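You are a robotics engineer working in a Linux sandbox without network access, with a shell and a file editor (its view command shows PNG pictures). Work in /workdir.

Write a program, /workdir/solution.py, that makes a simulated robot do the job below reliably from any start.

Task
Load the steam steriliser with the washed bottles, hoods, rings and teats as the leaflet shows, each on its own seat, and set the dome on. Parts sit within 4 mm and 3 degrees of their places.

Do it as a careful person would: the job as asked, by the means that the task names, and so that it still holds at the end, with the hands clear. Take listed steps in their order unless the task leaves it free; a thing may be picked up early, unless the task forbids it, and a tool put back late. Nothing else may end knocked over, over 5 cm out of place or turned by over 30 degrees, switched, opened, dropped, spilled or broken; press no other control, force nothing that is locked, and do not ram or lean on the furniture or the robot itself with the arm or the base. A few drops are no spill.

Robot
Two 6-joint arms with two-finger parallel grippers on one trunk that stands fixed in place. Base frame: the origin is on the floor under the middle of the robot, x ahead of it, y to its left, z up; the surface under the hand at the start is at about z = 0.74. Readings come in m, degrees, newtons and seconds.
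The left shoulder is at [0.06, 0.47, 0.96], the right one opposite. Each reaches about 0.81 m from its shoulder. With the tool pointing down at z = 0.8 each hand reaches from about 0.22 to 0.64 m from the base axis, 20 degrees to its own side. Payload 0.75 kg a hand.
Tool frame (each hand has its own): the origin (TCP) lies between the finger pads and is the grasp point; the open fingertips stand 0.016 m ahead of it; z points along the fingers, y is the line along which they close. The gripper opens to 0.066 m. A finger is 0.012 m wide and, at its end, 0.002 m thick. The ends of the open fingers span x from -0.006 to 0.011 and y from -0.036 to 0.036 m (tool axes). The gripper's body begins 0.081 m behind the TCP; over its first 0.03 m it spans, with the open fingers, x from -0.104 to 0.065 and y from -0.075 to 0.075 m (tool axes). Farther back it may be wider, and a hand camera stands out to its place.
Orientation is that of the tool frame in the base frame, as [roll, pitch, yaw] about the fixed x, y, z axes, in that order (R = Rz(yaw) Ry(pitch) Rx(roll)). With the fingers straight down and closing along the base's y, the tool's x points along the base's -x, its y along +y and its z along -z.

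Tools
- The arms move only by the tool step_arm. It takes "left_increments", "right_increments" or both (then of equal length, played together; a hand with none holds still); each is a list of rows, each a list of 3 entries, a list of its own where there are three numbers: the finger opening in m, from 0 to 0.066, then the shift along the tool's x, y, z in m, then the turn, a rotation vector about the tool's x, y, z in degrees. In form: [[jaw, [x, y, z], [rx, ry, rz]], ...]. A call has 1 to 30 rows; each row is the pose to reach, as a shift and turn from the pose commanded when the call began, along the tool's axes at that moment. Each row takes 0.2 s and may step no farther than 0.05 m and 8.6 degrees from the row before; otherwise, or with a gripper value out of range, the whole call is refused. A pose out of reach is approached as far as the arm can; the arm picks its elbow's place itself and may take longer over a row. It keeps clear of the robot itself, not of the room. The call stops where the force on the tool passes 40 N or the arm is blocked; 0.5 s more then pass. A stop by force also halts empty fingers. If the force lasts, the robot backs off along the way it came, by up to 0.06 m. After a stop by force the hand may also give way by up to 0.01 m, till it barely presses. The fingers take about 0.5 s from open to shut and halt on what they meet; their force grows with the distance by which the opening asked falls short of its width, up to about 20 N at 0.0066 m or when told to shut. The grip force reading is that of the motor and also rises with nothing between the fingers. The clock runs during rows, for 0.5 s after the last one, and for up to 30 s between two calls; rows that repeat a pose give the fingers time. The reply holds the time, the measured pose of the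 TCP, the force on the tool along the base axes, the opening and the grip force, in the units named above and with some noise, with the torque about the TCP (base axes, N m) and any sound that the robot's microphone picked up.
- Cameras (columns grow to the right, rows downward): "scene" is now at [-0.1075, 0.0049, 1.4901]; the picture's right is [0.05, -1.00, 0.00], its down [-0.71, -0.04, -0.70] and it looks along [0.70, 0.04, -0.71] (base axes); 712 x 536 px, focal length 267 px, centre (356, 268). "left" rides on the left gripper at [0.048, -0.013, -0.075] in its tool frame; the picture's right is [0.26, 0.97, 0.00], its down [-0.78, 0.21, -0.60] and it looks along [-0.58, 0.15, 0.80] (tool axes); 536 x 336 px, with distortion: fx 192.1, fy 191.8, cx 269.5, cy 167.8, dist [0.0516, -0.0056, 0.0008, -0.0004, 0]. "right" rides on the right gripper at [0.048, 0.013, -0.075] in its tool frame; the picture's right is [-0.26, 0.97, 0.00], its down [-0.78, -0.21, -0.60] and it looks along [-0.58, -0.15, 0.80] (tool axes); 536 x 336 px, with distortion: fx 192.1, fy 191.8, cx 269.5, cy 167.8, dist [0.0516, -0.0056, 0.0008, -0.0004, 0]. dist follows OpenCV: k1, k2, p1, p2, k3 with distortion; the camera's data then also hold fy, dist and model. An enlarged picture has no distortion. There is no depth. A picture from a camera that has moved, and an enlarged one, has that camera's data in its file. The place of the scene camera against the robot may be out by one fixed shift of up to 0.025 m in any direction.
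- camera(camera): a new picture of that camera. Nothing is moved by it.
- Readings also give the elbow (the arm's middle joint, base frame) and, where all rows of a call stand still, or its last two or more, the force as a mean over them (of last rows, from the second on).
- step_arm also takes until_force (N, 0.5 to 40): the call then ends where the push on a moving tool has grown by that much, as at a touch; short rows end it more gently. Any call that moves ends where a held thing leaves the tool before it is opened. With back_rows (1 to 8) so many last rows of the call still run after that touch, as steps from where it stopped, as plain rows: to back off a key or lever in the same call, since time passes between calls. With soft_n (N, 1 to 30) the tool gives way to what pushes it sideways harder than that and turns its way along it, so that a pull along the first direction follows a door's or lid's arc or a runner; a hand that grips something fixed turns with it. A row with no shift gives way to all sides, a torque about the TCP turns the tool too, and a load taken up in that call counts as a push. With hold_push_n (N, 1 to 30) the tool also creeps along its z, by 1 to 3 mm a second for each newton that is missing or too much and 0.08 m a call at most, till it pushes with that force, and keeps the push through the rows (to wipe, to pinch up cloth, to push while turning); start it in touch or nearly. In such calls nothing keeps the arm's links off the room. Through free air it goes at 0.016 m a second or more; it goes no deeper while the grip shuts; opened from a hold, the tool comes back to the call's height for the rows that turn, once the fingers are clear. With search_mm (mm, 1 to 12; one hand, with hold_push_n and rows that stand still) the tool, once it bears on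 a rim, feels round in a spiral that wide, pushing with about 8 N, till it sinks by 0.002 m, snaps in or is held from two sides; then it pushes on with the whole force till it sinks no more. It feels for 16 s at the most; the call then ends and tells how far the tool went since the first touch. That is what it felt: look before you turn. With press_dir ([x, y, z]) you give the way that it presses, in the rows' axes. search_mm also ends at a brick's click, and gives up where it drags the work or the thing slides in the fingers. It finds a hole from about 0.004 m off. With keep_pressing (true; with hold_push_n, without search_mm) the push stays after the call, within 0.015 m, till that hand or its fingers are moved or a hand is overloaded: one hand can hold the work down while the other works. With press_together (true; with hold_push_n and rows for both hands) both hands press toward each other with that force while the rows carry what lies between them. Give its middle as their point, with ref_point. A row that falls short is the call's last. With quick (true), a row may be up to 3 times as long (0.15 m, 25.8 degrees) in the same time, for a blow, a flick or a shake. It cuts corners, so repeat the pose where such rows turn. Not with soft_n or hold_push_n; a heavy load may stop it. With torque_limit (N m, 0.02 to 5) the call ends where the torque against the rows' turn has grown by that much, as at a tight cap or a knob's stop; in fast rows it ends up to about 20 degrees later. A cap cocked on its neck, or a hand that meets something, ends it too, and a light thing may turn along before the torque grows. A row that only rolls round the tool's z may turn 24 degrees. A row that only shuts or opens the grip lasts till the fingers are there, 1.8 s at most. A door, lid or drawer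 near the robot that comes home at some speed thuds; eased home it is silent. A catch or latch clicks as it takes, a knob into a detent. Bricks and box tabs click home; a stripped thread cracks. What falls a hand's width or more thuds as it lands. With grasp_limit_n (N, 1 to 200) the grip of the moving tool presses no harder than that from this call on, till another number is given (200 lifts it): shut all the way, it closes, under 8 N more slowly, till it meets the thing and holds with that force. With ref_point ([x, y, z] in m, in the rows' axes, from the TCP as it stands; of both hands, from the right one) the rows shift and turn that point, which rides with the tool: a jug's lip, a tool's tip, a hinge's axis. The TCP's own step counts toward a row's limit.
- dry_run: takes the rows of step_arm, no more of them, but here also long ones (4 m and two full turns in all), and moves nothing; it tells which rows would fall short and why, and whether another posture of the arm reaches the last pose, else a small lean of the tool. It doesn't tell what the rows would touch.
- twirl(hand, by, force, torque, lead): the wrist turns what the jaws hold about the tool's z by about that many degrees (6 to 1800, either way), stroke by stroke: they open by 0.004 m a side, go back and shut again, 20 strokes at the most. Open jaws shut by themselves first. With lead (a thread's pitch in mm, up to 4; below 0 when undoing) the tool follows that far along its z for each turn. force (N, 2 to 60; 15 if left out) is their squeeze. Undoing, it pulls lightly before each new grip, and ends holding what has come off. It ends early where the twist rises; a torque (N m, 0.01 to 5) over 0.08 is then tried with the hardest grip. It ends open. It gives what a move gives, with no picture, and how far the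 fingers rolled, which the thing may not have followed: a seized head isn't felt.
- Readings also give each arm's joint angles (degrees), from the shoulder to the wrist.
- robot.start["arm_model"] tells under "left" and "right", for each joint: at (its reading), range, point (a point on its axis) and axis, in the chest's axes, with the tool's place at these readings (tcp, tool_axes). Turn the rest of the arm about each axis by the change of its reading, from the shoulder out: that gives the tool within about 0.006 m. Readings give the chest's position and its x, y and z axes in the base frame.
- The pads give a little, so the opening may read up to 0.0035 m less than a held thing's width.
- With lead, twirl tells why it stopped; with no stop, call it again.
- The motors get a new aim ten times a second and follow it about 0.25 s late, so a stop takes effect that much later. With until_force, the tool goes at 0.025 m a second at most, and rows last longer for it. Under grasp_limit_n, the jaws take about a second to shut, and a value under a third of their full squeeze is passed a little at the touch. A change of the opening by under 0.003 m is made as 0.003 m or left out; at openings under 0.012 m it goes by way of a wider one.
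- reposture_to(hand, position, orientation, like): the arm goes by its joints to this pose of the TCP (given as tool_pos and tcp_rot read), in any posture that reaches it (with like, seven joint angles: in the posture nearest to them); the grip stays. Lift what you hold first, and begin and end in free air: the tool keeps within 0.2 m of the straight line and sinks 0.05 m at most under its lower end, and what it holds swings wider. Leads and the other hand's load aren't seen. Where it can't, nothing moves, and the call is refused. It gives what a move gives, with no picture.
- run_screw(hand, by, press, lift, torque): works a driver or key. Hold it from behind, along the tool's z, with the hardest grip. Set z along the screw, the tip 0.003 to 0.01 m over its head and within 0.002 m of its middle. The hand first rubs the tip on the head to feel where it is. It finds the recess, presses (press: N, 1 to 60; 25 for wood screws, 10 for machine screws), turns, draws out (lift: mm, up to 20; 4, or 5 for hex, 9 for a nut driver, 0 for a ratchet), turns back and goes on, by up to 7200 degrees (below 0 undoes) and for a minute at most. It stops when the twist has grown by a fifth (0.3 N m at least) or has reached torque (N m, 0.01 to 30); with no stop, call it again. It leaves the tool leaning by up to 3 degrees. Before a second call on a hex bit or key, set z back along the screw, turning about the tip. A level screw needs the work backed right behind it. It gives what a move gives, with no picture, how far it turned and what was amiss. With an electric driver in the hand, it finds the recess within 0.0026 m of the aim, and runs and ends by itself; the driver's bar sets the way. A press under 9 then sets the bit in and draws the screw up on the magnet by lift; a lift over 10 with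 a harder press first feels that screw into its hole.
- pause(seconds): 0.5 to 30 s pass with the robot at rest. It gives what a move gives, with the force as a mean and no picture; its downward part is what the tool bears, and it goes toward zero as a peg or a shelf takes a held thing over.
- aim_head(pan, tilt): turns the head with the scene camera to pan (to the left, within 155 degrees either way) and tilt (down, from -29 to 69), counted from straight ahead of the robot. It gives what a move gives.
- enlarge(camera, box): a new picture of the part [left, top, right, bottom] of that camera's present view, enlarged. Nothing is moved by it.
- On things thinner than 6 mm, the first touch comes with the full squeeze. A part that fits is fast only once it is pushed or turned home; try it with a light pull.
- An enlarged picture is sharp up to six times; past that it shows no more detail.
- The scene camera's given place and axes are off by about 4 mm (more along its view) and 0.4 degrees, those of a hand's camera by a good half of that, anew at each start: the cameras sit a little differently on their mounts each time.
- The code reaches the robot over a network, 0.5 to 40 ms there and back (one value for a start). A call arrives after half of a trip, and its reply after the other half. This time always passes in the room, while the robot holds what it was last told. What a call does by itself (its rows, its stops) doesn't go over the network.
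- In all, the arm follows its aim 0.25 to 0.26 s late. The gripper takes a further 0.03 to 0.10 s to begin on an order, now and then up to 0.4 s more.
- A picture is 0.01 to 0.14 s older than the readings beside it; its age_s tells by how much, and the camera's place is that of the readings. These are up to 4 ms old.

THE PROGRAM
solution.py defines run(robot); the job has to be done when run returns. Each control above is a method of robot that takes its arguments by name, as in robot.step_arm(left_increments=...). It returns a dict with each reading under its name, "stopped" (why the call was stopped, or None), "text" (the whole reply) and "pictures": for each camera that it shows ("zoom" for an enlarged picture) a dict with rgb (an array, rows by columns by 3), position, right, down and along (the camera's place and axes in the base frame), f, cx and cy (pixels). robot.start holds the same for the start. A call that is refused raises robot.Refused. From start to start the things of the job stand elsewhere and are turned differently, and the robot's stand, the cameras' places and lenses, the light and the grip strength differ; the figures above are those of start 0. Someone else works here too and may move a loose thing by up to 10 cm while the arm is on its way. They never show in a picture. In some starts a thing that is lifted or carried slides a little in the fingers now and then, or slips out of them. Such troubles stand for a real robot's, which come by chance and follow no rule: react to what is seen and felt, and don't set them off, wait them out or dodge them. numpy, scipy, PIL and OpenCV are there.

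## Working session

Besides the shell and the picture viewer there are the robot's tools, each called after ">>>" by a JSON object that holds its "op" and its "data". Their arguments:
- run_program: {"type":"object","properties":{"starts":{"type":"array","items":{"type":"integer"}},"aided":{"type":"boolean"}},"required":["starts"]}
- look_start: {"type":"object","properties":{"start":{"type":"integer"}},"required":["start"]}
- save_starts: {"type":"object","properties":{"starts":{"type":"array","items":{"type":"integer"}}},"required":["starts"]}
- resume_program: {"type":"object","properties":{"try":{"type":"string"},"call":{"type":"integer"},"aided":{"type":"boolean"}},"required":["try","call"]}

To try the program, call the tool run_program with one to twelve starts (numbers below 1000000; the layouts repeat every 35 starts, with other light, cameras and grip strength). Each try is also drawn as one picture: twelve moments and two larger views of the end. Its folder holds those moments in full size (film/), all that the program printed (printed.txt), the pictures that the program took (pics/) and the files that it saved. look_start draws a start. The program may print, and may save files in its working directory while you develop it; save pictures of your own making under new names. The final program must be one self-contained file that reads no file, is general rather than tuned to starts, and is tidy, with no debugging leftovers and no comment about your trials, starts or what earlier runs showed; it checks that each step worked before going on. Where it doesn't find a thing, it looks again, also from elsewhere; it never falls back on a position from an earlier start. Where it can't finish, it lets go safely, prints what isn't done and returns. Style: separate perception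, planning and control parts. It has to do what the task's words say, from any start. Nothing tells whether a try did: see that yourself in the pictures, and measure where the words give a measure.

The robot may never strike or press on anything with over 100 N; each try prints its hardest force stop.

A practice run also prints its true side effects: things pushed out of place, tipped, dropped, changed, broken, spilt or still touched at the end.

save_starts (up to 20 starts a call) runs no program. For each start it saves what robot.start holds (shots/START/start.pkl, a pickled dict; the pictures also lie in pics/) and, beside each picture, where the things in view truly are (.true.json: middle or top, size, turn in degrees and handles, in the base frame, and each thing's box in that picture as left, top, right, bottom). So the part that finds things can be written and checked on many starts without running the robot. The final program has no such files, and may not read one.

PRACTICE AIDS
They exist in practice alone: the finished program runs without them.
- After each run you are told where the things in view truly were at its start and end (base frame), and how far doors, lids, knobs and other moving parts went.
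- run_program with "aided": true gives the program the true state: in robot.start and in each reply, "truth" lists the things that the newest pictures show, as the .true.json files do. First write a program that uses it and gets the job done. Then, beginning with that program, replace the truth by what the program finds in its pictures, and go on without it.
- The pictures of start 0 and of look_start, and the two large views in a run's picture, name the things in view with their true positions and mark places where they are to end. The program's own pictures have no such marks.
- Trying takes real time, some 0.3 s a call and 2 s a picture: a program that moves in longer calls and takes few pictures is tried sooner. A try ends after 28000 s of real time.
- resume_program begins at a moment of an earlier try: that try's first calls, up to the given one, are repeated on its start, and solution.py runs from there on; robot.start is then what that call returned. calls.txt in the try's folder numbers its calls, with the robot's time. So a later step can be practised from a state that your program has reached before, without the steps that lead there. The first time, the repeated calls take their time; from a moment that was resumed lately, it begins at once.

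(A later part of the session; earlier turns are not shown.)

```bash
cd /workdir && grep -nE "SETBACK|SURVEY|left the tool|thud" runs/031_start88/trace.txt | cut -c1-900; ls runs/031_start88 | head -30
```

```text
4:[10 10s] SURVEY 20 
16:[18 36s] SETBACK a loose thing is not seen where it was, and may be in the way
19:[27 41s] SURVEY 20 ste 0.88/0.88 0.0|tra 0.87/0.78 1.5|dom 0.93/0.93 0.2|rac 0.76/0.76 0.1|rin 0.97/0.97 0.0|rin 0.94/0.93 0.0|rin 0.93/0.93 0.0|rin 0.93/0.93 0.0|tea 0.66/0.67 0.1|tea 0.72/0.71 0.1|tea 0.66/0.69 0.1|tea 0.66/0.68 0.1|bot 0.84/0.84 0.2|bot 0.77/0.76 0.2|bot 0.79/0.79 0.1|bot 0.78/0.80 0.2|hoo 0.88/0.85 0.1|hoo 0.86/0.86 0.1|hoo 0.04/0.04 0.3|GONE|hoo 0.85/0.85 0.0
105:[103 151s] SETBACK the left arm was stopped: stopped in row 4 (left hand): the held thing left the tool; the commanded pose is now the measured one
106:Setback: the left arm was stopped: stopped in row 4 (left hand): the held thing left the tool; the commanded pose is now the measured one.
109:[113 158s] SURVEY 20 ste 0.83/0.83 0.0|tra 0.90/0.78 0.2|dom 0.94/0.94 0.0|rac 0.76/0.77 0.0|rin 0.96/0.96 0.0|rin 0.94/0.95 0.0|rin 0.93/0.92 0.0|rin 0.94/0.94 0.0|tea 0.66/0.69 0.0|tea 0.72/0.71 0.0|tea 0.68/0.71 0.0|tea 0.66/0.67 0.0|bot 0.83/0.83 0.1|bot 0.75/0.74 0.2|bot 0.78/0.80 0.1|bot 0.78/0.79 0.0|hoo* 0.77/0.77 0.1|hoo* 0.76/0.77 0.2|hoo 0.85/0.85 0.3
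145:[151 204s] SURVEY 20 ste 0.85/0.85 0.1|tra 0.91/0.82 0.1|dom 0.94/0.95 0.0|rac 0.76/0.76 0.0|rin 0.97/0.97 0.0|rin 0.92/0.93 0.0|rin 0.92/0.91 0.0|rin 0.93/0.93 0.0|tea 0.67/0.68 0.0|tea 0.73/0.72 0.0|tea 0.67/0.71 0.0|tea 0.66/0.66 0.0|bot 0.85/0.84 0.0|bot 0.76/0.80 0.1|bot 0.79/0.81 0.1|bot 0.78/0.79 0.0|hoo* 0.80/0.77 0.1|hoo* 0.76/0.79 0.0|hoo* 0.82/0.82 0.1|hoo* 0.78/0.78 0.0
293:[281 371s] SURVEY 20 ste 0.80/0.81 0.6|tra 0.89/0.83 0.1|dom 0.94/0.94 0.0|rac 0.76/0.76 0.0|rin 0.97/0.97 0.1|rin 0.95/0.95 0.0|rin 0.92/0.92 0.0|rin 0.93/0.92 0.0|tea 0.67/0.70 0.0|tea 0.74/0.74 0.1|tea 0.67/0.73 0.1|tea 0.66/0.66 0.0|bot* 0.82/0.81 0.4|bot* 0.84/0.85 0.5|bot* 0.79/0.77 0.5|bot* 0.80/0.79 0.5|hoo* 0.77/0.90 0.3|hoo* 0.79/0.75 0.3|hoo* 0.00/0.00 0.0|hoo* 0.80/0.76 0.4
332:[324 421s] SURVEY 20 ste 0.77/0.80 0.3|tra 0.87/0.78 0.1|dom 0.96/0.96 0.0|rac* 0.83/0.83 0.5|rin 0.98/0.97 0.0|rin 0.94/0.96 0.0|rin 0.91/0.91 0.0|rin 0.93/0.93 0.0|tea 0.67/0.72 0.0|tea 0.73/0.73 0.0|tea 0.66/0.70 0.0|tea 0.66/0.66 0.0
400:[380 495s] SETBACK the ring is not seen to sit where it was put
403:[389 502s] SURVEY 20 ste 0.77/0.82 0.4|tra 0.90/0.79 0.0|dom 0.96/0.96 0.0|rac* 0.80/0.80 1.3|rin 0.98/0.97 0.0|rin* 0.84/0.82 0.4|rin 0.93/0.93 0.0|rin* 0.86/0.87 0.6|tea 0.67/0.70 0.0|tea 0.73/0.73 0.0|tea 0.67/0.70 0.0|tea 0.64/0.65 0.0
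472:[453 581s] SURVEY 20 ste 0.79/0.83 0.2|tra 0.88/0.80 0.0|dom 0.95/0.95 0.0|rac* 0.81/0.81 0.0|rin* 0.89/0.89 0.1|rin* 0.86/0.84 0.1|rin* 0.88/0.80 0.1|rin* 0.86/0.86 0.2|tea 0.68/0.70 0.0|tea 0.71/0.72 0.0|tea 0.67/0.71 0.0|tea 0.66/0.67 0.0
612:[575 729s] SURVEY 20 ste 0.77/0.80 0.2|tra 0.88/0.81 0.2|dom 0.96/0.96 0.0|rac* 0.76/0.76 0.3|rin* 0.88/0.88 0.2|rin* 0.84/0.83 0.1|rin* 0.87/0.85 0.1|rin* 0.86/0.86 0.1|tea* 0.85/0.84 0.5|tea* 0.77/0.78 0.4|tea* 0.81/0.83 0.2|tea* 0.77/0.78 0.4
682:[657 817s] SURVEY 20 ste 0.66/0.67 0.2|tra 0.81/0.77 0.1|dom* 0.71/0.66 0.1
684:NOTE 103 stopped in row 4 (left hand): the held thing left the tool; the commanded pose is now the measured one []
calls.txt
film
film.png
log.pkl
pics
printed.txt
s010.jpg
s027.jpg
s113.jpg
s151.jpg
s281.jpg
s324.jpg
s389.jpg
s453.jpg
s575.jpg
s657.jpg
solution.py
trace.txt
v010.jpg
v016.jpg
v031.jpg
v036.jpg
v039.jpg
v044.jpg
v049.jpg
v051.jpg
v053.jpg
v058.jpg
v064.jpg
v067.jpg
```

```bash
cd /workdir && cat src/00_head.py src/25_things.py src/50_planning.py src/60_control.py
```

```text
"""Load the steam steriliser as its leaflet shows: hoods, bottles, upper rack, rings, teats, dome.

Perception fits the edges of known shapes to the pictures; planning chooses grips and routes by
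reach and clearance; control makes up for the joints' friction and for the error of their readings.
Poses are 4 x 4 matrices, lengths are in m (shapes in mm) and angles in degrees.
"""
import contextlib
import functools
import itertools
import math
from collections import Counter, namedtuple

import cv2
import numpy as np
from scipy.linalg import block_diag
from scipy.spatial.transform import Rotation


# =====================================================================================
# The things of the job (mm, from each thing's foot)
# =====================================================================================

TABLE = 0.74
TRAY_FLOOR, TRAY_HALF = 4.0, 157.0
FLOOR = 60.2                    # the steriliser's floor
FLANGE = FLOOR + 98.0           # the ledge on its post
PADS = [polar(71.43, angle)[:2] for angle in range(0, 360, 90)]
PEGS = [polar(71.43, angle)[:2] for angle in range(45, 360, 90)]
DISCS = [polar(63, angle)[:2] for angle in range(0, 360, 90)]
COLLARS = [polar(65, angle)[:2] for angle in range(45, 360, 90)]

# shape: all edges; mark: the round ones, to search by; bulk: cylinders (x, y, z0, z1, r) to keep clear of;
# radius: of its footprint; period: the turn after which it looks the same (0 if round).
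Kind = namedtuple("Kind", "name shape mark bulk radius period count handling")
# width, height: where the fingers take it; squeeze: N; lift: how far it must rise to be free of its seat;
# stages: (height over the seat, sideways tolerance) at which it is lined up on the way down; soft: it gives in a grip;
# depth: how much deeper than usual it goes between the fingers.
Handling = namedtuple("Handling", "width height squeeze lift stages soft depth", defaults=[False, 0])


def make_kind(name, shape, bulk, handling=None, mark=None, period=0, count=4):
    bulk = np.array(bulk, float) * MM
    return Kind(name, shape, mark or shape, bulk, bulk[:, 4].max(), period, count, handling)


def tray_kind():
    floor = [(0, 0, 0, TRAY_FLOOR, 1.3 * TRAY_HALF)]
    lip = [(*(rot([0, 0, turn]) @ [TRAY_HALF, along, 0])[:2], 0, 11, 5)
           for turn in range(0, 360, 90) for along in range(-152, 153, 8)]
    pegs = [(112, y, 0, 34, 6) for y in range(-111, 112, 74)]
    return make_kind("tray", Shape([Block([(158.4, 0), (159.6, 11)], SLATE, 6)]), floor + lip + pegs, period=90, count=1)


def steriliser_kind():
    pad = [(0, 0), (20.38, 0), (20.38, 5.1), (17.3, 8.1), (0, 8.1)]
    peg = [(0, 0), (13.44, 0), (13.44, 7.2), (4.85, 20.5), (3.9, 50), (0, 50)]
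    post = [(0, 0), (8.8, 0), (8.8, 85.7), (19.83, 96), (19.83, 98), (0, 98)]
    turned = [([(r, FLOOR + z) for r, z in profile], centre)
              for profile, centres in ((pad, PADS), (peg, PEGS), (post, [(0, 0)])) for centre in centres]
    rim = [Circle(111.97, FLOOR + 8, BRIGHT, spacing=6), Circle(107.07, FLOOR + 8, BRIGHT, (-1, 0), spacing=6)]
    features = [*rim, Block([(6, FLANGE), (6, FLOOR + 120), (3, FLOOR + 125)], GREEN, 1.5),
                *(Circle(20.5 + 10.61 * i, FLOOR, LINE, spacing=6) for i in range(8)),
                *(Lathe(profile, GREEN, centre) for profile, centre in turned)]
    opaque = [*solid([(107.07, FLOOR), (107.07, FLOOR + 8)], hollow=True), *solid([(6, FLANGE), (6, 180)]),
              *solid([(110, 0), (110, FLOOR - 1)]), *(row for profile, centre in turned for row in solid(profile, centre))]
    bulk = [(0, 0, 0, FLOOR + 8, 116), (0, 0, FLOOR, 185, 8.8), (0, 0, FLOOR, FLANGE, 20),
            *((*centre, FLOOR, FLOOR + 50, 5) for centre in PEGS), *((*centre, FLOOR, FLOOR + 15, 12) for centre in PEGS)]
    mark = Shape([Circle(107.07, FLOOR + 8, WHITE, (-1, 0)), rim[0], Lathe(turned[-1][0], GREEN)])
    return make_kind("steriliser", Shape(features, opaque), bulk, mark=mark, period=90, count=1)


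def rack_kind():
    plate = [(0, 0), (90, 0), (90, 4), (0, 4)]
    disc = [(0, 4), (17.9, 4), (17.9, 9), (15.1, 12), (0, 12)]
    collar = [(13, 4), (15.93, 4), (15.93, 9.6), (12, 9.6), (12, 4), (13, 4)]
    features = [Lathe(plate, GREEN, spacing=5), Block([(11.9, 4), (11.9, 45)], DARK), Block([(6.7, 45), (6.7, 45.01)], DARK),
                *(Lathe(disc, WHITE, centre) for centre in DISCS), *(Lathe(collar, WHITE, centre) for centre in COLLARS)]
    opaque = [*solid(plate), *solid([(12, 4), (12, 44)]), *(row for centre in DISCS for row in solid(disc, centre))]
    bulk = [(0, 0, 0, 4, 90), (0, 0, 4, 45, 14), *((*centre, 4, 12, 18) for centre in DISCS),
            *((*centre, 4, 9.7, 16) for centre in COLLARS)]
    return make_kind("rack", Shape(features, opaque), bulk, Handling(23.8, 32, 200, 29, [(34, 1.2), (12, 1.0), (2, 2.0)]),
                     Shape(features[:1]), period=90, count=1)


def dome_kind():
    band = [(104, 0), (105.8, 0), (105.8, 14), (102.8, 14), (102.8, 0), (104, 0)]
    knob = [(0, 160), (13.65, 160), (16.7, 184), (15, 187), (0, 187)]
    shape = Shape([Lathe(band, GREEN, spacing=6), Lathe(knob, GREEN, spacing=2)], solid(knob))
    stages = [(160, 3.0), (110, 2.0), (96, 1.2), (52, 1.5), (12, 1.5), (2, 2.5)]
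    bulk = [(0, 0, 0, 160, 106), (0, 0, 160, 187, 16.9)]
    return make_kind("dome", shape, bulk, Handling(32, 175, 200, 152, stages, depth=5), count=1)


def hood_kind():
    features = [Circle(24.7, 0, PURPLE, (1, -1), face=(1, 0)), Circle(24.7, 8.8, PURPLE, (-1, 1), face=(1, 0)),
                Circle(24.7, 8.8, LILAC, (1, 1), spacing=6, face=(-1, 0.01)),
                Circle(22.1, 8.8, LILAC, (-1, 0), spacing=6, face=(-1, 0.01))]
    shape = Shape(features, clear=solid([(24.7, 0), (23.5, 30), (14, 47)]))
    return make_kind("hood", shape, [(0, 0, 0, 36, 25), (0, 0, 36, 47, 20)], Handling(49, 22, 10, 9, [(11, 1.5), (1.5, 2.3)]),
                     Shape(features[:2]))


def bottle_kind():
    features = [Circle(radius, height, PURPLE, (0, way), face=(1, 0))
                for radius, height, way in ((25.7, 21.9, -1), (26.55, 32.5, 1), (26.55, 82.9, -1), (26.55, 87.7, 1))]
    shape = Shape(features, clear=solid([(17.5, 0), (17.5, 14), (26.5, 27), (26.5, 92)]))
    return make_kind("bottle", shape, [(0, 0, 0, 20, 19), (0, 0, 20, 92, 26.5)],
                     Handling(53, 76, 12, 54, [(58, 3.0), (16, 1.5), (2, 2.0)]))


def ring_kind():
    profile = [(0, 0), (23.25, 0), (23.25, 11), (21.3, 11), (21.3, 19.5), (20.45, 20.4), (0, 20.4)]
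    shape = Shape([Lathe(profile, PURPLE), Circle(13.67, 20.4, BRIGHT, (-1, 0))], solid(profile))
    return make_kind("ring", shape, [(0, 0, 0, 20.4, 23.25)], Handling(46.5, 10, 12, 9, [(11, 1.5), (1.5, 2.3)]))


def teat_kind():
    profile = [(0, 3.65), (18.25, 3.65), (18.25, 6.3), (12.2, 6.3), (12.2, 18.4), (11.5, 20), (4.9, 27.5), (4.95, 34.3),
               (5.73, 37.7), (3.7, 41.3), (0, 42)]
    bulk = [(0, 0, 0, 6.3, 18.25), (0, 0, 6.3, 23, 12.2), (0, 0, 23, 42, 6)]
    return make_kind("teat", Shape([Lathe(profile, AMBER, spacing=2)], solid(profile)), bulk,
                     Handling(24.4, 16, 8, 5, [(6, 0.9), (1, 1.6)], soft=True))


TRAY, STERILISER, RACK, DOME = tray_kind(), steriliser_kind(), rack_kind(), dome_kind()
HOOD, BOTTLE, RING, TEAT = hood_kind(), bottle_kind(), ring_kind(), teat_kind()

# The leaflet's steps: what is placed, what carries its seats, where these lie, and the height of its foot.
LEAFLET = [
    (HOOD, STERILISER, PADS, FLOOR),
    (BOTTLE, STERILISER, PEGS, FLOOR),
    (RACK, STERILISER, [(0, 0)], FLANGE),
    (RING, RACK, DISCS, 4.0),
    (TEAT, RACK, COLLARS, 6.0),
    (DOME, STERILISER, [(0, 0)], FLOOR),
]
SEATED = np.array([3.2, 2.5, 3.0, 2.5])     # the most that a thing may miss its seat by, as `miss` tells it


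class Thing(Frame):
    """A thing in the room; it rides on a hand while held and on its carrier once seated."""

    def __init__(self, kind, local, parent=None, shape=None):
        super().__init__(local, parent)
        self.kind, self.shape = kind, shape or kind.shape

    def sits_on(self, seat):
        off = inverse(seat) @ self.place
        turn = abs(wrap(bearing(off[:3, 0]), self.kind.period)) if self.kind.period else 0.0
        return bool(np.all([norm(off[:2, 3]) / MM, abs(off[2, 3]) / MM, tilt_of(off), turn] < SEATED))


class Room(list):
    """The things whose places are known."""

    def of_kind(self, kind):
        return [thing for thing in self if thing.kind is kind]

    def ground(self, position):
        """The point of the table, or of the tray's floor, under a position."""
        on_tray = any(np.abs(apply(inverse(tray.place), position)[:2]).max() < TRAY_HALF * MM for tray in self.of_kind(TRAY))
        return np.array([*position[:2], TABLE + on_tray * TRAY_FLOOR * MM])

    def is_taken(self, position, radius):
        return any(norm(position[:2] - thing.position[:2]) < 0.8 * (radius + thing.kind.radius)
                   for thing in self if thing.kind is not TRAY)

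    def seats(self, kind):
        """The poses in which things of this kind are to end, each with its carrier."""
        return [(carrier.place @ pose(np.array([*spot, height]) * MM), carrier)
                for placed, carrying, spots, height in LEAFLET if placed is kind
                for carrier in self.of_kind(carrying) for spot in spots]

    def is_seated(self, thing):
        return any(thing.sits_on(seat) for seat, _ in self.seats(thing.kind))

    def riders(self, carrier):
        return [thing for thing in self if thing.parent is carrier]

    def stack(self, carrier):
        """The carrier and all that moves along with it."""
        return [carrier, *(thing for rider in self.riders(carrier) for thing in self.stack(rider))]

    def relabel(self, thing, place):
        """Describe a thing by another pose in which it looks the same; what rides on it stays where it is."""
        places = {rider: rider.place for rider in self.riders(thing)}
        thing.parent, thing.local = None, place
        for rider in places:
            rider.local = inverse(place) @ places[rider]

    def is_covered(self, thing):
        """Whether the thing is seated under the rack or the dome."""
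        steps = [kind for kind, *_ in LEAFLET]
        return self.is_seated(thing) and any(self.is_seated(cover) for kind in (RACK, DOME) for cover in self.of_kind(kind)
                                             if steps.index(kind) > steps.index(thing.kind))

    def is_loose(self, thing):
        return thing.kind.handling is not None and not self.is_seated(thing)

    def loose(self, kind):
        return list(filter(self.is_loose, self.of_kind(kind)))

    def free_seats(self, kind):
        return [(seat, carrier) for seat, carrier in self.seats(kind)
                if not any(thing.sits_on(seat) for thing in self.of_kind(kind))]

    def undone(self):
        """For each step of the leaflet that is not finished: the kind and how many of it are not seated."""
        counts = [(kind, kind.count - sum(map(self.is_seated, self.of_kind(kind)))) for kind, *_ in LEAFLET]
        return [(kind, count) for kind, count in counts if count]

    def settle(self, thing):
        """Let a thing that was seen on a seat, or upright on the ground, rest level there; a seated one rides along."""
        thing.attach(None)
        yaw = bearing(thing.place[:3, 0])
        ground = upright([*thing.position[:2], TABLE] if thing.kind is TRAY else self.ground(thing.position), yaw)
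        for seat, carrier in [(ground, None), *self.seats(thing.kind)]:
            if thing.sits_on(seat):
                thing.local = upright([*thing.position[:2], seat[2, 3]], yaw)
                thing.attach(carrier)
# =====================================================================================
# Planning: what goes where, in which grip, by which way
# =====================================================================================

# start and goal are poses of the thing, each turned so that the tool is at `pose @ grip`.
Move = namedtuple("Move", "cost arm thing grip start goal")
TILTS = (0, 10, 20, 30, 37, 44, 50, 56)
FINGER_PLAY = 6 * MM
TRAVEL_MARGIN = 9 * MM
LOOKOUTS = [(0.25, 0.25), (0.3, 0.1), (0.42, 0.25), (0.42, 0.45), (0.25, 0.45)]      # for the left hand; mirrored for the right
# What must be kept clear of, as pillars (x, y, radius, top): the table, and the robot's own stand.
SURROUNDINGS = [(0, 0, 9, TABLE), (-8.815, 0, 9, 0.835), (0.06, 0.47, 0.1, 0.99), (0.06, -0.47, 0.1, 0.99)]
BEHIND_STERILISER = np.array([1.21, 0, 1, 1.02])       # the room left for the leaflet, counted from the steriliser's axis


def grip_of(kind, tilt):
    """The tool's pose in the frame of the thing that it holds."""
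    axes = tool_axes(0, tilt)
    return pose(kind.handling.height * MM * UP - axes @ (PAD - kind.handling.depth * MM * UP), axes)


def open_width(kind):
    return min(WIDE_OPEN, kind.handling.width * MM + 2 * FINGER_PLAY)


def pillars_of(thing):
    x, y, z0, z1, radius = thing.kind.bulk.T
    foot, head = apply(thing.place, np.c_[x, y, z0]), apply(thing.place, np.c_[x, y, z1])
    top = np.maximum(foot[:, 2], head[:, 2]) + radius * norm(thing.place[:2, 2])
    return np.c_[(foot + head)[:, :2] / 2, radius + np.linalg.norm((head - foot)[:, :2], axis=1) / 2, top]


def bulk_points(kind):
    """Points over the ends of a thing's cylinders."""
    return np.concatenate([revolve(share * radius, z, 2 * np.pi * spread(2 * np.pi * share * radius, 10 * MM)) + [x, y, 0]
                           for x, y, *ends, radius in kind.bulk for z in ends
                           for share in np.linspace(0, 1, 2 + int(radius / 0.012))])


def offsets(points, pillars, within):
    """For the pillars and points that come within a distance: which points, how far beside, and how far above."""
    low, high = points.min(0), points.max(0)
    outside = np.linalg.norm(pillars[:, :2] - np.clip(pillars[:, :2], low[:2], high[:2]), axis=1) - pillars[:, 2]
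    x, y, radius, top = pillars[(outside < within) & (low[2] - pillars[:, 3] < within)].T[:, :, None]
    near = points[:, 2] < top.max(initial=0) + within
    return near, np.hypot(points[near, 0] - x, points[near, 1] - y) - radius, points[near, 2] - top


def clearances(points, padding, pillars, within=30 * MM):
    """The least distance of the padded points from each pillar that is near."""
    near, beside, above = offsets(points, pillars, within)
    gaps = np.where(np.minimum(beside, above) > 0, np.hypot(beside, above), np.maximum(beside, above))
    return np.r_[(gaps - padding[near]).min(1, initial=within), within]


def lift_needed(points, pillars, margin):
    """How far the points must rise to clear the pillars by a margin."""
    _, beside, above = offsets(points, pillars, margin)
    return (margin - above[beside < margin]).max(initial=0.0)


def sweep(arm, start, end):
    """Poses from a start to an end in a straight line, turning that way round in which the wrist can follow."""
    middle = between(start, end, 0.5)
< truncated lines 285-289 >
...(one, other, share) for one, other in ((start, middle), (middle, end))
            for share in np.arange(count) / count] + [end]


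def arch(least):
    """Heights that rise once and sink once, and are nowhere below the least height there or next to there."""
    least = np.max([least, np.r_[least[1:], 0], np.r_[0, least[:-1]]], 0)
    return np.minimum(np.maximum.accumulate(least), np.maximum.accumulate(least[::-1])[::-1])


def raised_in_reach(arm, place, height):
    """A pose raised toward a height, as far as the arm reaches with ease."""
    higher = (at_height(place, step) for step in np.arange(height, place[2, 3], -10 * MM)[::-1])
    return [place, *itertools.takewhile(lambda step: arm.reaches(step, 9 * MM), higher)][-1]


class Planner:
    """Chooses moves and routes for the room as it is known."""

    def __init__(self, arms, room):
        self.arms, self.room = arms, room

    def pillars(self, *without, leeway=0.0):
        """All that must be kept clear of, with each thing widened by the leeway."""
        leaflet = [BEHIND_STERILISER + [*thing.position[:2], 0, 0] for thing in self.room.of_kind(STERILISER)]
        things = [pillars_of(thing) + [0, 0, leeway, 0] for thing in self.room if thing not in without]
        return np.vstack([SURROUNDINGS, *leaflet, *things])

    def next_seat(self, kind):
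        """The free seat, with its carrier, that is farthest from the left arm, which has to reach over the nearer ones."""
        return max(self.room.free_seats(kind), key=lambda seat: norm(seat[0][:3, 3] - self.arms[0].chain.shoulder))

    def stances(self, arm, kind, place, grip, pillars):
        """The best few ways (cost, the place turned about the thing's axis) to hold a thing there in this grip."""
        hand = hand_points(arm.side, open_width(kind))
        padding = np.interp(hand[:, 2], [-80 * MM, 10 * MM], [4 * MM, 0])
        ahead = bearing(place[:3, 3] - arm.chain.shoulder)
        options = []
        for angle in range(0, 360, kind.period or 10):
            turned = place @ upright([0, 0, 0], angle)
            ends = [raised(turned @ grip, lift * MM) for lift in (0, kind.handling.lift + 10)]
            aside, tilt = abs(wrap(tool_yaw(ends[0]) - ahead)), 180 - tilt_of(ends[0])
            stretch = max(arm.chain.stretch(end) for end in ends)
            if aside < 130 and tilt < 65 and stretch < 0.62:
                gaps = clearances(apply(ends[0], hand), padding, pillars)
                if gaps.min() > 0:
                    cost = (4 * np.exp(-gaps / (4 * MM)).sum() + 0.3 * (aside / 90) ** 2 + 0.2 * ((tilt - 15) / 30) ** 2
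                            + math.exp((stretch - 0.595) / 0.015))
                    options.append((cost, turned, ends))
        reachable = (option[:2] for option in sorted(options, key=lambda option: option[0])
                     if all(arm.reaches(end, 9 * MM) for end in option[2]))
        return list(itertools.islice(reachable, 3))

    def turned_for_grip(self, arm, goal):
        """The goal of the held thing, turned anew for the way in which it now sits in the hand; None if there is no way."""
        thing, grip = arm.held, inverse(arm.held.local)
        stances = self.stances(arm, thing.kind, goal, grip, self.pillars(thing))
        return next((turned for _, turned in stances if self.has_route(arm, arm.tool.place, turned, thing, grip)), None)

    def moves(self, arm, starts, goal):
        """The ways for an arm to bring one of several like things, {thing: its pose}, to the goal."""
        kind = next(iter(starts)).kind
        for grip in (grip_of(kind, tilt) for tilt in TILTS):
            for thing, place in starts.items():
                gives = self.stances(arm, kind, goal, grip, self.pillars(thing))
                takes = self.stances(arm, kind, place, grip, self.pillars(thing)) if gives else []
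                for (take_cost, start), (give_cost, end) in itertools.product(takes, gives):
                    turn = norm(difference(end, start)[3:]) / 90
                    yield Move(take_cost + give_cost + turn * (1.0 if kind.period else 0.1), arm, thing, grip, start, end)

    def has_route(self, arm, tool, goal, thing, grip):
        return self.route(arm, tool, goal @ grip, TRAVEL_MARGIN + 6 * MM, thing, grip, 3 * MM)[1]

    def direct_move(self, arms, starts, goal):
        """The best move for which there is a whole route, or None."""
        moves = sorted((move for arm in arms for move in self.moves(arm, starts, goal)), key=lambda move: move.cost)
        return next((move for move in moves[:60]
                     if self.has_route(move.arm, move.start @ move.grip, move.goal, move.thing, move.grip)), None)

    def free_spots(self, thing):
        """Poses on the bare table to the right of the steriliser at which a thing has room."""
        base, radius = self.room.of_kind(STERILISER)[0].position, thing.kind.radius
        others = self.pillars(thing)[1:]
        spots = [base + [x, y, 0] for x in np.arange(-0.115, 0.12, 0.015) for y in np.arange(-0.38, -0.1, 0.015)]
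        return [upright(spot, bearing(thing.place[:3, 0])) for spot in spots
                if np.min(np.linalg.norm(others[:, :2] - spot[:2], axis=1) - others[:, 2]) > radius + 15 * MM]

    def next_move(self, things, goal):
        """The move that seats one of the things, or else one that hands it on to the other arm by way of the table."""
        move = self.direct_move(self.arms, {thing: thing.place for thing in things}, goal)
        if move:
            return move
        for thing, (giver, taker) in itertools.product(things, itertools.permutations(self.arms)):
            for spot in sorted(self.free_spots(thing), key=lambda spot: norm(spot[:3, 3] - taker.chain.shoulder))[:12:3]:
                move = self.direct_move([giver], {thing: thing.place}, spot)
                if move and self.direct_move([taker], {thing: spot}, goal):
                    return move
        return None

    def viewpoint(self, move):
        """A pose of the tool, short of the thing, from which its camera sees it well."""
        short = move.start @ pose([-50 * MM, 0, 40 * MM])
        steep = short @ grip_of(move.thing.kind, min(20, 180 - tilt_of(move.grip)))
        return steep if move.arm.reaches(raised(steep, 40 * MM), 3 * MM) else short @ move.grip

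    @staticmethod
    def lookouts(arm, kind):
        """Poses from which a hand's camera looks over its side of the table, well above any thing of this kind."""
        side, height = np.sign(arm.chain.shoulder[1]), TABLE + max(kind.bulk[:, 3].max(), 0.09) + 0.05
        spots = [np.array([x, y * side, height]) for x, y in LOOKOUTS]
        return [pose(spot, tool_axes(bearing(spot - arm.chain.shoulder), 0)) for spot in spots]

    def route(self, arm, start, end, margin, load=None, grip=None, slack=0.0, leeway=0.0):
        """Poses of the tool that lead up from the start and across to the lowest clear pose over the end.

        Where the arm reaches higher, they are raised until they stay clear of things that are moved by the leeway.
        The list is cut where the arm's reach ends; the second result tells whether it is whole.
        """
        body = hand_points(arm.side, arm.jaw if load is None else open_width(load.kind))
        if load is not None:
            body = np.r_[body, apply(inverse(grip), bulk_points(load.kind))]
        across = sweep(arm, start, end)

        def clear_heights(play):
            pillars = self.pillars(*(self.room.stack(load) if load else ()), leeway=play)
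            return np.array([place[2, 3] + lift_needed(apply(place, body), pillars, margin) for place in across])

        least = clear_heights(0)
        for i, place in enumerate(across):
            while least[i] < 1.2 and arm.chain.cramped(arm.joints_for(at_height(place, least[i])), 6):
                least[i] += 10 * MM
        path = list(map(at_height, across, arch(least)))
        if leeway:
            path = [raised_in_reach(arm, place, height) for place, height in zip(path, arch(clear_heights(leeway)))]
        path = path[:1] + list(itertools.takewhile(lambda place: arm.reaches(place, slack), path[1:]))
        return path, len(path) == len(across)
# =====================================================================================
# Control
# =====================================================================================

class Setback(Exception):
    """A step did not go as planned; the job goes on after a new look at the room."""


FAST, SLOW = (22 * MM, 6.0), (10 * MM, 3.0)      # the longest shift and turn of a row


def eased(length):
    """How far along a way of so many full rows each row ends, with a gentle start and finish."""
    count = math.ceil(length + min(2 * length, 3))
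    speeds = np.minimum(np.minimum(np.arange(1, count + 1), np.arange(count, 0, -1)), 4)
    return length * np.cumsum(speeds) / speeds.sum()


class Arm:
    """One arm. `tool` is the best estimate of where its hand truly is, and all goals are true poses."""

    STILL = 0.04        # a joint with less than this to go keeps its command

    def __init__(self, robot, side):
        self.robot, self.side = robot, side
        self.chain = Chain(side, robot.start)
        self.calibration, self.friction = Calibration(self.chain), Friction()
        self.tool = Frame(np.eye(4))
        self.held = self.grip = self.taken_from = None      # `grip`: the held thing's pose in the hand since it last slid
        self.read(robot.start)
        self.command, self.jaw = self.reading, WIDE_OPEN
        self.camera = Frame(inverse(self.reading) @ camera_pose(robot.start["pictures"][side]), self.tool)
        self.mount_known = False

    def read(self, reply):
        angles = np.radians(reply[self.side + "_tcp_rot"])
        self.opening = reply[self.side + "_opening"]
        if self.held and self.held.kind.handling.soft:
            self.held.squash = (self.opening / MM + 0.45) / self.held.kind.handling.width
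        self.set_reading(pose(reply[self.side + "_tool_pos"], Rotation.from_euler("xyz", angles).as_matrix()))

    def set_reading(self, reading):
        self.reading, self.joints = reading, self.chain.joints(reading)
        self.tool.local = twisted(reading, self.calibration.error(self.joints))

    def forget_calibration(self):
        self.calibration = Calibration(self.chain)
        self.set_reading(self.reading)

    def reading_for(self, goal):
        """What the motors read when the hand truly has this pose."""
        reading = goal
        for _ in range(3):
            reading = twisted(goal, -self.calibration.error(self.chain.joints(reading)))
        return reading

    def joints_for(self, goal):
        return self.chain.joints(self.reading_for(goal))

    def reaches(self, goal, slack=0.0):
        reading = self.reading_for(goal)
        joints = self.chain.joints(reading)
        return (0.147 + slack < self.chain.stretch(reading) < 0.602 - slack and not self.chain.cramped(joints, slack / MM)
                and np.all(np.abs(joints - self.chain.limits.mean(1)) < np.ptp(self.chain.limits, axis=1) / 2 - 4))

    def uncertainty(self, goal):
        """Standard deviation of where the hand would truly be at this goal."""
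        return float(np.linalg.norm(self.calibration.doubt(self.chain.joints(goal))[:3], 2))

    def follow(self, path, pace=SLOW):
        """Go through the poses in straight lines, leading each joint by its friction."""
        path = [self.tool.place, *path]
        steps = [difference(end, start) for start, end in zip(path, path[1:])]
        rows = np.cumsum([0] + [max(norm(step[:3]) / pace[0], norm(step[3:]) / pace[1], 1e-6) for step in steps])
        first, anchor, aim, ways = self.joints, self.joints.copy(), self.chain.joints(self.command), np.zeros(6)
        commands = []
        for progress in np.interp(eased(rows[-1]), rows, np.arange(len(path))):
            leg = min(int(progress), len(steps) - 1)
            joints = self.joints_for(twisted(path[leg], steps[leg] * (progress - leg)))
            moving = np.abs(joints - anchor) > self.STILL
            ways[moving], anchor[moving] = np.sign(joints - anchor)[moving], joints[moving]
            lag = self.friction.lag(self.chain.loads(self.chain.links(joints)), ways)
            aim = np.where(ways != 0, joints - lag, aim)
            commands.append(self.chain.links(aim)[-1])
        self.send(commands + commands[-1:])
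        self.friction.learn(self.chain.loads(self.chain.links(self.joints)), ways, self.joints - aim, norm(self.joints - first))

    def send(self, commands, **options):
        poses = [self.command]
        for command in commands:
            step = difference(command, poses[-1])
            count = math.ceil(max(norm(step[:3]) / 0.049, norm(step[3:]) / 8.4, 1))
            poses += [between(poses[-1], command, (i + 1) / count) for i in range(count)]
        for chunk in np.array_split(np.array(poses[1:]), math.ceil((len(poses) - 1) / 30)):
            steps = inverse(self.command) @ chunk
            rows = [[self.jaw, step[:3, 3].tolist(), rot_vector(step[:3, :3]).tolist()] for step in steps]
            try:
                reply = self.robot.step_arm(**{self.side + "_increments": rows}, **options)
            except self.robot.Refused as refusal:
                raise Setback(f"a move of the {self.side} arm was refused: {refusal}") from refusal
            self.read(reply)
            self.command = chunk[-1]
            if reply["stopped"]:
                self.command = self.reading
                raise Setback(f"the {self.side} arm was stopped: {reply['stopped']}")

    def bring(self, frame, goal, tolerances, tries=4):
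        """Move a frame that rides on the hand to a goal, and correct until the motors read it there."""
        for _ in range(tries):
            self.follow([goal @ inverse(frame.place) @ self.tool.place])
            if np.all(miss(frame.place, goal) < tolerances):
                break

    def set_jaw(self, opening, **options):
        self.jaw = float(opening)
        self.send([self.command] * 3, **options)

    def feels(self, kind):
        """Whether the shut fingers stand as far apart as they would on such a thing."""
        return -9 < self.opening / MM - kind.handling.width < 5

    def grasp(self, thing):
        self.set_jaw(0, grasp_limit_n=thing.kind.handling.squeeze)
        if not self.feels(thing.kind):
            self.set_jaw(open_width(thing.kind))
            raise Setback(f"the fingers missed the {thing.kind.name}")
        self.held, self.taken_from = thing, thing.place
        thing.attach(self.tool)
        off_centre = apply(thing.local, apply(inverse(thing.local), PAD) * UP)[1]
        self.grip = thing.local = pose([0, -off_centre, 0]) @ thing.local

    def release(self):
        thing, self.held = self.held, None
        thing.attach(None)
        thing.squash = 1.0
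        self.set_jaw(open_width(thing.kind))
```

View /workdir/runs/031_start88/s113.jpg

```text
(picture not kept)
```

```bash
cd /workdir && sed -n 80,150p runs/031_start88/trace.txt | cut -c1-220
```

```text
[82 119s]   orient l True sup 0.83 n 375 chi 1.1 (-0.1 0.3 -0.2 -0.0 -0.0 -0.0) sd (0.1 0.1 0.1 0.0 0.1 0.1)
[82 119s]   inhand hood True  sup 0.62 chi 1.8 (-1.0 -0.1 0.0 0.1 0.4 -0.0) sup 0.66 chi 0.4 (-1.0 -0.1 -0.0 -0.4 1.2 0.1) n 40 sq 1.000
[83 121s]   jaw 0.061 {} -> 0.061 0.1
[84 121s]   orient l True sup 0.81 n 467 chi 0.7 (-0.1 0.1 0.0 0.0 0.0 -0.0) sd (0.1 0.1 0.1 0.0 0.1 0.1)
[84 121s] REST hood  level 0.71 askew 0.68 n 38 (1.5 0.1 0.1 0.0) askew (1.2 0.3 0.7 0.0) sd 1.1
[85 123s]   travel l True sigma 0.7 left (1.3 -1.5 -37.2 -0.4 -0.3 -0.2)
[85 123s] PICK hood left tilt 37 yaws -60 -0 (0.429 0.282 0.744) -> (0.314 0.093 0.800)
[86 130s]   travel l True sigma 1.4 left (1.7 1.0 -46.1 0.5 -0.5 0.1)
[87 130s]   orient l True sup 0.88 n 443 chi 0.3 (-0.1 0.1 -0.1 0.0 -0.0 0.0) sd (0.3 0.2 0.1 0.1 0.1 0.1)
[88 132s]   travel l True sigma 0.8 left (0.6 1.1 -23.9 0.3 -0.1 0.3)
[89 132s]   orient l True sup 0.87 n 400 chi 0.4 (0.0 0.0 -0.1 0.0 -0.1 0.0) sd (0.2 0.2 0.1 0.1 0.1 0.1)
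[89 132s]   refit hood   True sup 0.77 n 34 chi 0.0 (0.0 0.1 -0.0 0.0 0.0 0.0) sd (0.4 0.5 0.7)
[90 134s]   travel l True sigma 3.0 left (0.3 0.3 -46.6 -0.4 -0.0 0.1)
[91 134s]   orient l True sup 0.87 n 238 chi 0.9 (0.6 -0.1 -0.5 -0.0 -0.2 -0.2) sd (0.3 0.3 0.1 0.1 0.1 0.1)
[92 135s]   bring 1 calls, z 83.9 left (-0.0 0.6 0.2 0.0 0.1 -0.2) F [0.6, -0.9, 2.3] jaw 61.0
[94 138s]   bring 2 calls, z 37.7 left (1.2 0.9 0.5 0.0 -0.4 0.1) F [-3.3, 1.1, 2.2] jaw 61.0
[95 138s]   orient l True sup 0.88 n 142 chi 1.5 (-0.6 0.3 0.2 0.3 0.1 0.2) sd (0.1 0.3 0.1 0.1 0.1 0.1)
[95 138s]   refit hood   True sup 0.81 n 34 chi 0.3 (0.1 0.1 0.3 0.0 0.0 0.0) sd (0.3 0.4 0.4)
[96 139s]   bring 1 calls, z 38.0 left (-0.6 0.5 -0.5 -0.2 0.3 0.0) F [-1.4, 0.6, 2.1] jaw 61.0
[97 142s]   jaw 0 {'grasp_limit_n': 10} -> 0.0481 8.7
[99 143s]   orient l True sup 0.81 n 136 chi 0.4 (-0.1 -0.2 -0.0 0.0 0.0 -0.0) sd (0.1 0.2 0.1 0.1 0.1 0.1)
[99 143s]   inhand hood True  sup 0.88 chi 1.1 (-0.5 0.4 -0.3 -0.3 0.4 0.2) sup 0.88 chi 0.3 (-0.4 0.3 0.2 0.1 1.2 -0.1) n 42 sq 1.000
[100 143s]   carrier ste 0.88/0.88 0.0 (0.0 -0.0 0.0 0.0 0.0 0.0)
[101 149s]   travel l True sigma 2.4 left (0.6 -4.7 -134.3 -1.3 -0.0 0.1)
[102 149s]   carrier ste 0.87/0.87 0.3 (-0.2 -0.1 0.0 0.0 0.0 0.0)
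[103 151s] SETBACK the left arm was stopped: stopped in row 4 (left hand): the held thing left the tool; the commanded pose is now the measured one
Setback: the left arm was stopped: stopped in row 4 (left hand): the held thing left the tool; the commanded pose is now the measured one.
[104 152s]   jaw 0.061 {} -> 0.0613 0.0
[105 158s]   travel l True sigma 2.1 left (-1.4 -0.5 4.9 2.0 -0.1 0.4)
[113 158s] SURVEY 20 ste 0.83/0.83 0.0|tra 0.90/0.78 0.2|dom 0.94/0.94 0.0|rac 0.76/0.77 0.0|rin 0.96/0.96 0.0|rin 0.94/0.95 0.0|rin 0.93/0.92 0.0|rin 0.94/0.94 0.0|tea 0.66/0.69 0.0|tea 0.72/0.71 0.0|tea 0.68/0.71 0.0|t
[113 158s] PICK hood left tilt 37 yaws -30 -90 (0.457 0.489 0.744) -> (0.385 0.164 0.800)
[114 164s]   travel l True sigma 1.2 left (-2.9 6.5 -50.1 0.7 0.2 0.2)
[115 164s]   orient l True sup 0.84 n 322 chi 0.8 (0.1 0.4 -0.0 -0.1 0.0 -0.1) sd (0.3 0.3 0.2 0.1 0.1 0.1)
[116 166s]   travel l True sigma 0.8 left (-2.7 4.2 -27.2 0.0 0.1 0.5)
[117 166s]   orient l True sup 0.80 n 296 chi 0.4 (-0.1 -0.2 0.0 0.0 0.0 0.0) sd (0.2 0.2 0.2 0.1 0.1 0.1)
[117 166s]   refit hood   True sup 0.80 n 35 chi 0.1 (-0.1 0.1 0.0 0.0 0.0 0.0) sd (0.5 0.3 0.8)
[118 168s]   travel l True sigma 1.4 left (-0.2 2.9 -82.3 -0.0 -0.2 0.6)
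[119 168s]   orient l True sup 0.84 n 252 chi 0.8 (0.1 0.3 0.1 -0.2 -0.1 0.0) sd (0.4 0.2 0.2 0.1 0.2 0.1)
[120 169s]   bring 1 calls, z 120.1 left (0.5 0.7 -0.1 0.1 0.0 0.3) F [5.2, 2.8, -2.5] jaw 61.3
[123 174s]   bring 3 calls, z 37.7 left (1.0 0.9 1.1 -0.2 0.1 0.3) F [0.0, 0.3, 0.9] jaw 61.3
[124 174s]   orient l True sup 0.87 n 125 chi 1.4 (0.8 0.6 0.4 0.1 0.1 -0.2) sd (0.5 0.2 0.2 0.1 0.2 0.2)
[124 174s]   refit hood   True sup 0.79 n 33 chi 0.8 (0.7 0.8 0.4 0.0 0.0 0.0) sd (0.5 0.2 0.5)
[125 175s]   bring 1 calls, z 38.1 left (-0.0 0.4 -0.2 -0.1 -0.1 0.2) F [1.7, -0.5, -3.1] jaw 61.3
[126 177s]   jaw 0 {'grasp_limit_n': 10} -> 0.0478 8.0
[128 179s]   orient l True sup 0.83 n 76 chi 0.4 (-0.0 0.3 -0.0 0.0 -0.0 -0.0) sd (0.7 0.2 0.2 0.1 0.2 0.2)
[128 179s]   inhand hood True  sup 0.81 chi 2.3 (-1.4 0.2 -0.3 -0.0 0.5 0.0) sup 0.90 chi 0.5 (-1.2 0.2 0.3 0.4 1.7 -0.3) n 42 sq 1.000
[129 179s]   carrier ste 0.87/0.87 0.0 (-0.0 0.0 0.0 0.0 0.0 0.0)
[130 185s]   travel l True sigma 1.3 left (-3.4 -6.4 -138.1 -0.5 1.1 -0.1)
[131 185s]   carrier ste 0.86/0.86 0.0 (-0.0 -0.0 0.0 0.0 0.0 -0.0)
[132 188s]   travel l True sigma 1.3 left (-2.1 0.8 -70.8 0.2 0.4 -0.3)
[133 188s]   orient l True sup 0.83 n 484 chi 0.4 (-0.2 0.1 -0.4 0.0 0.0 0.1) sd (0.2 0.2 0.2 0.1 0.1 0.1)
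[133 188s]   inhand hood True  sup 0.79 chi 2.4 (-1.4 0.2 -0.2 0.2 0.6 -0.1) sup 0.83 chi 0.5 (-1.2 0.2 0.1 0.4 1.5 -0.4) n 42 sq 1.000
[133 188s] PUT hood  grip error (-0.5 0.1 1.0 0.5 0.6 -0.2)
[134 189s]   bring 1 calls, z 130.5 left (0.5 0.9 -2.1 0.2 -0.1 -0.0) F [5.0, -2.1, -2.7] jaw 47.5
[136 192s]   bring 2 calls, z 71.2 left (-0.3 -0.7 -0.0 -0.2 -0.1 -0.5) F [6.1, -3.3, -3.0] jaw 47.5
[137 192s]   orient l True sup 0.78 n 399 chi 0.6 (-0.3 0.0 -0.1 -0.0 -0.1 0.1) sd (0.1 0.1 0.1 0.1 0.1 0.1)
[137 192s]   inhand hood True  sup 0.71 chi 2.3 (-1.4 0.3 -0.4 -0.1 0.4 0.1) sup 0.81 chi 0.6 (-1.3 0.0 0.1 0.8 1.4 -0.6) n 42 sq 1.000
[138 194s]   bring 1 calls, z 61.7 left (-0.1 0.8 -0.5 0.1 0.0 -0.2) F [-5.2, 2.5, 2.1] jaw 47.5
[139 194s]   orient l True sup 0.78 n 376 chi 1.2 (0.2 -0.0 0.3 -0.1 0.0 0.0) sd (0.1 0.1 0.1 0.1 0.1 0.1)
[139 194s]   inhand hood True  sup 0.74 chi 2.6 (-1.1 0.0 -0.4 0.2 1.4 -0.2) sup 0.86 chi 0.5 (-1.0 0.1 -0.3 0.5 2.1 -0.4) n 42 sq 1.000
[140 195s]   jaw 0.061 {} -> 0.0605 0.1
[141 195s]   orient l True sup 0.75 n 421 chi 0.4 (-0.1 0.1 0.0 -0.0 -0.0 0.0) sd (0.1 0.1 0.1 0.1 0.0 0.1)
[141 195s] REST hood  level 0.79 askew 0.79 n 42 (1.0 0.1 0.2 0.0) askew (1.0 0.2 0.9 0.0) sd 0.7
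[142 197s]   travel l True sigma 0.5 left (0.6 -0.5 -36.7 -0.0 -0.0 0.2)
[143 204s]   travel l True sigma 2.0 left (-0.5 -1.7 4.9 1.3 -0.3 -0.6)
[151 204s] SURVEY 20 ste 0.85/0.85 0.1|tra 0.91/0.82 0.1|dom 0.94/0.95 0.0|rac 0.76/0.76 0.0|rin 0.97/0.97 0.0|rin 0.92/0.93 0.0|rin 0.92/0.91 0.0|rin 0.93/0.93 0.0|tea 0.67/0.68 0.0|tea 0.73/0.72 0.0|tea 0.67/0.71 0.0|t
[151 204s] PICK bottle left tilt 20 yaws -50 -30 (0.513 0.504 0.744) -> (0.435 0.042 0.800)
[152 211s]   travel l True sigma 1.3 left (-1.0 7.5 -11.9 0.3 -0.1 1.2)
[153 211s]   orient l True sup 0.85 n 207 chi 0.4 (0.0 0.4 0.0 -0.0 -0.0 0.0) sd (0.5 0.3 0.4 0.1 0.1 0.1)
[154 212s]   travel l True sigma 0.7 left (-0.7 5.8 -6.1 -0.1 0.1 0.8)
[155 212s]   orient l True sup 0.83 n 190 chi 0.4 (0.0 0.1 -0.0 -0.0 0.0 0.0) sd (0.4 0.3 0.3 0.1 0.1 0.1)
```

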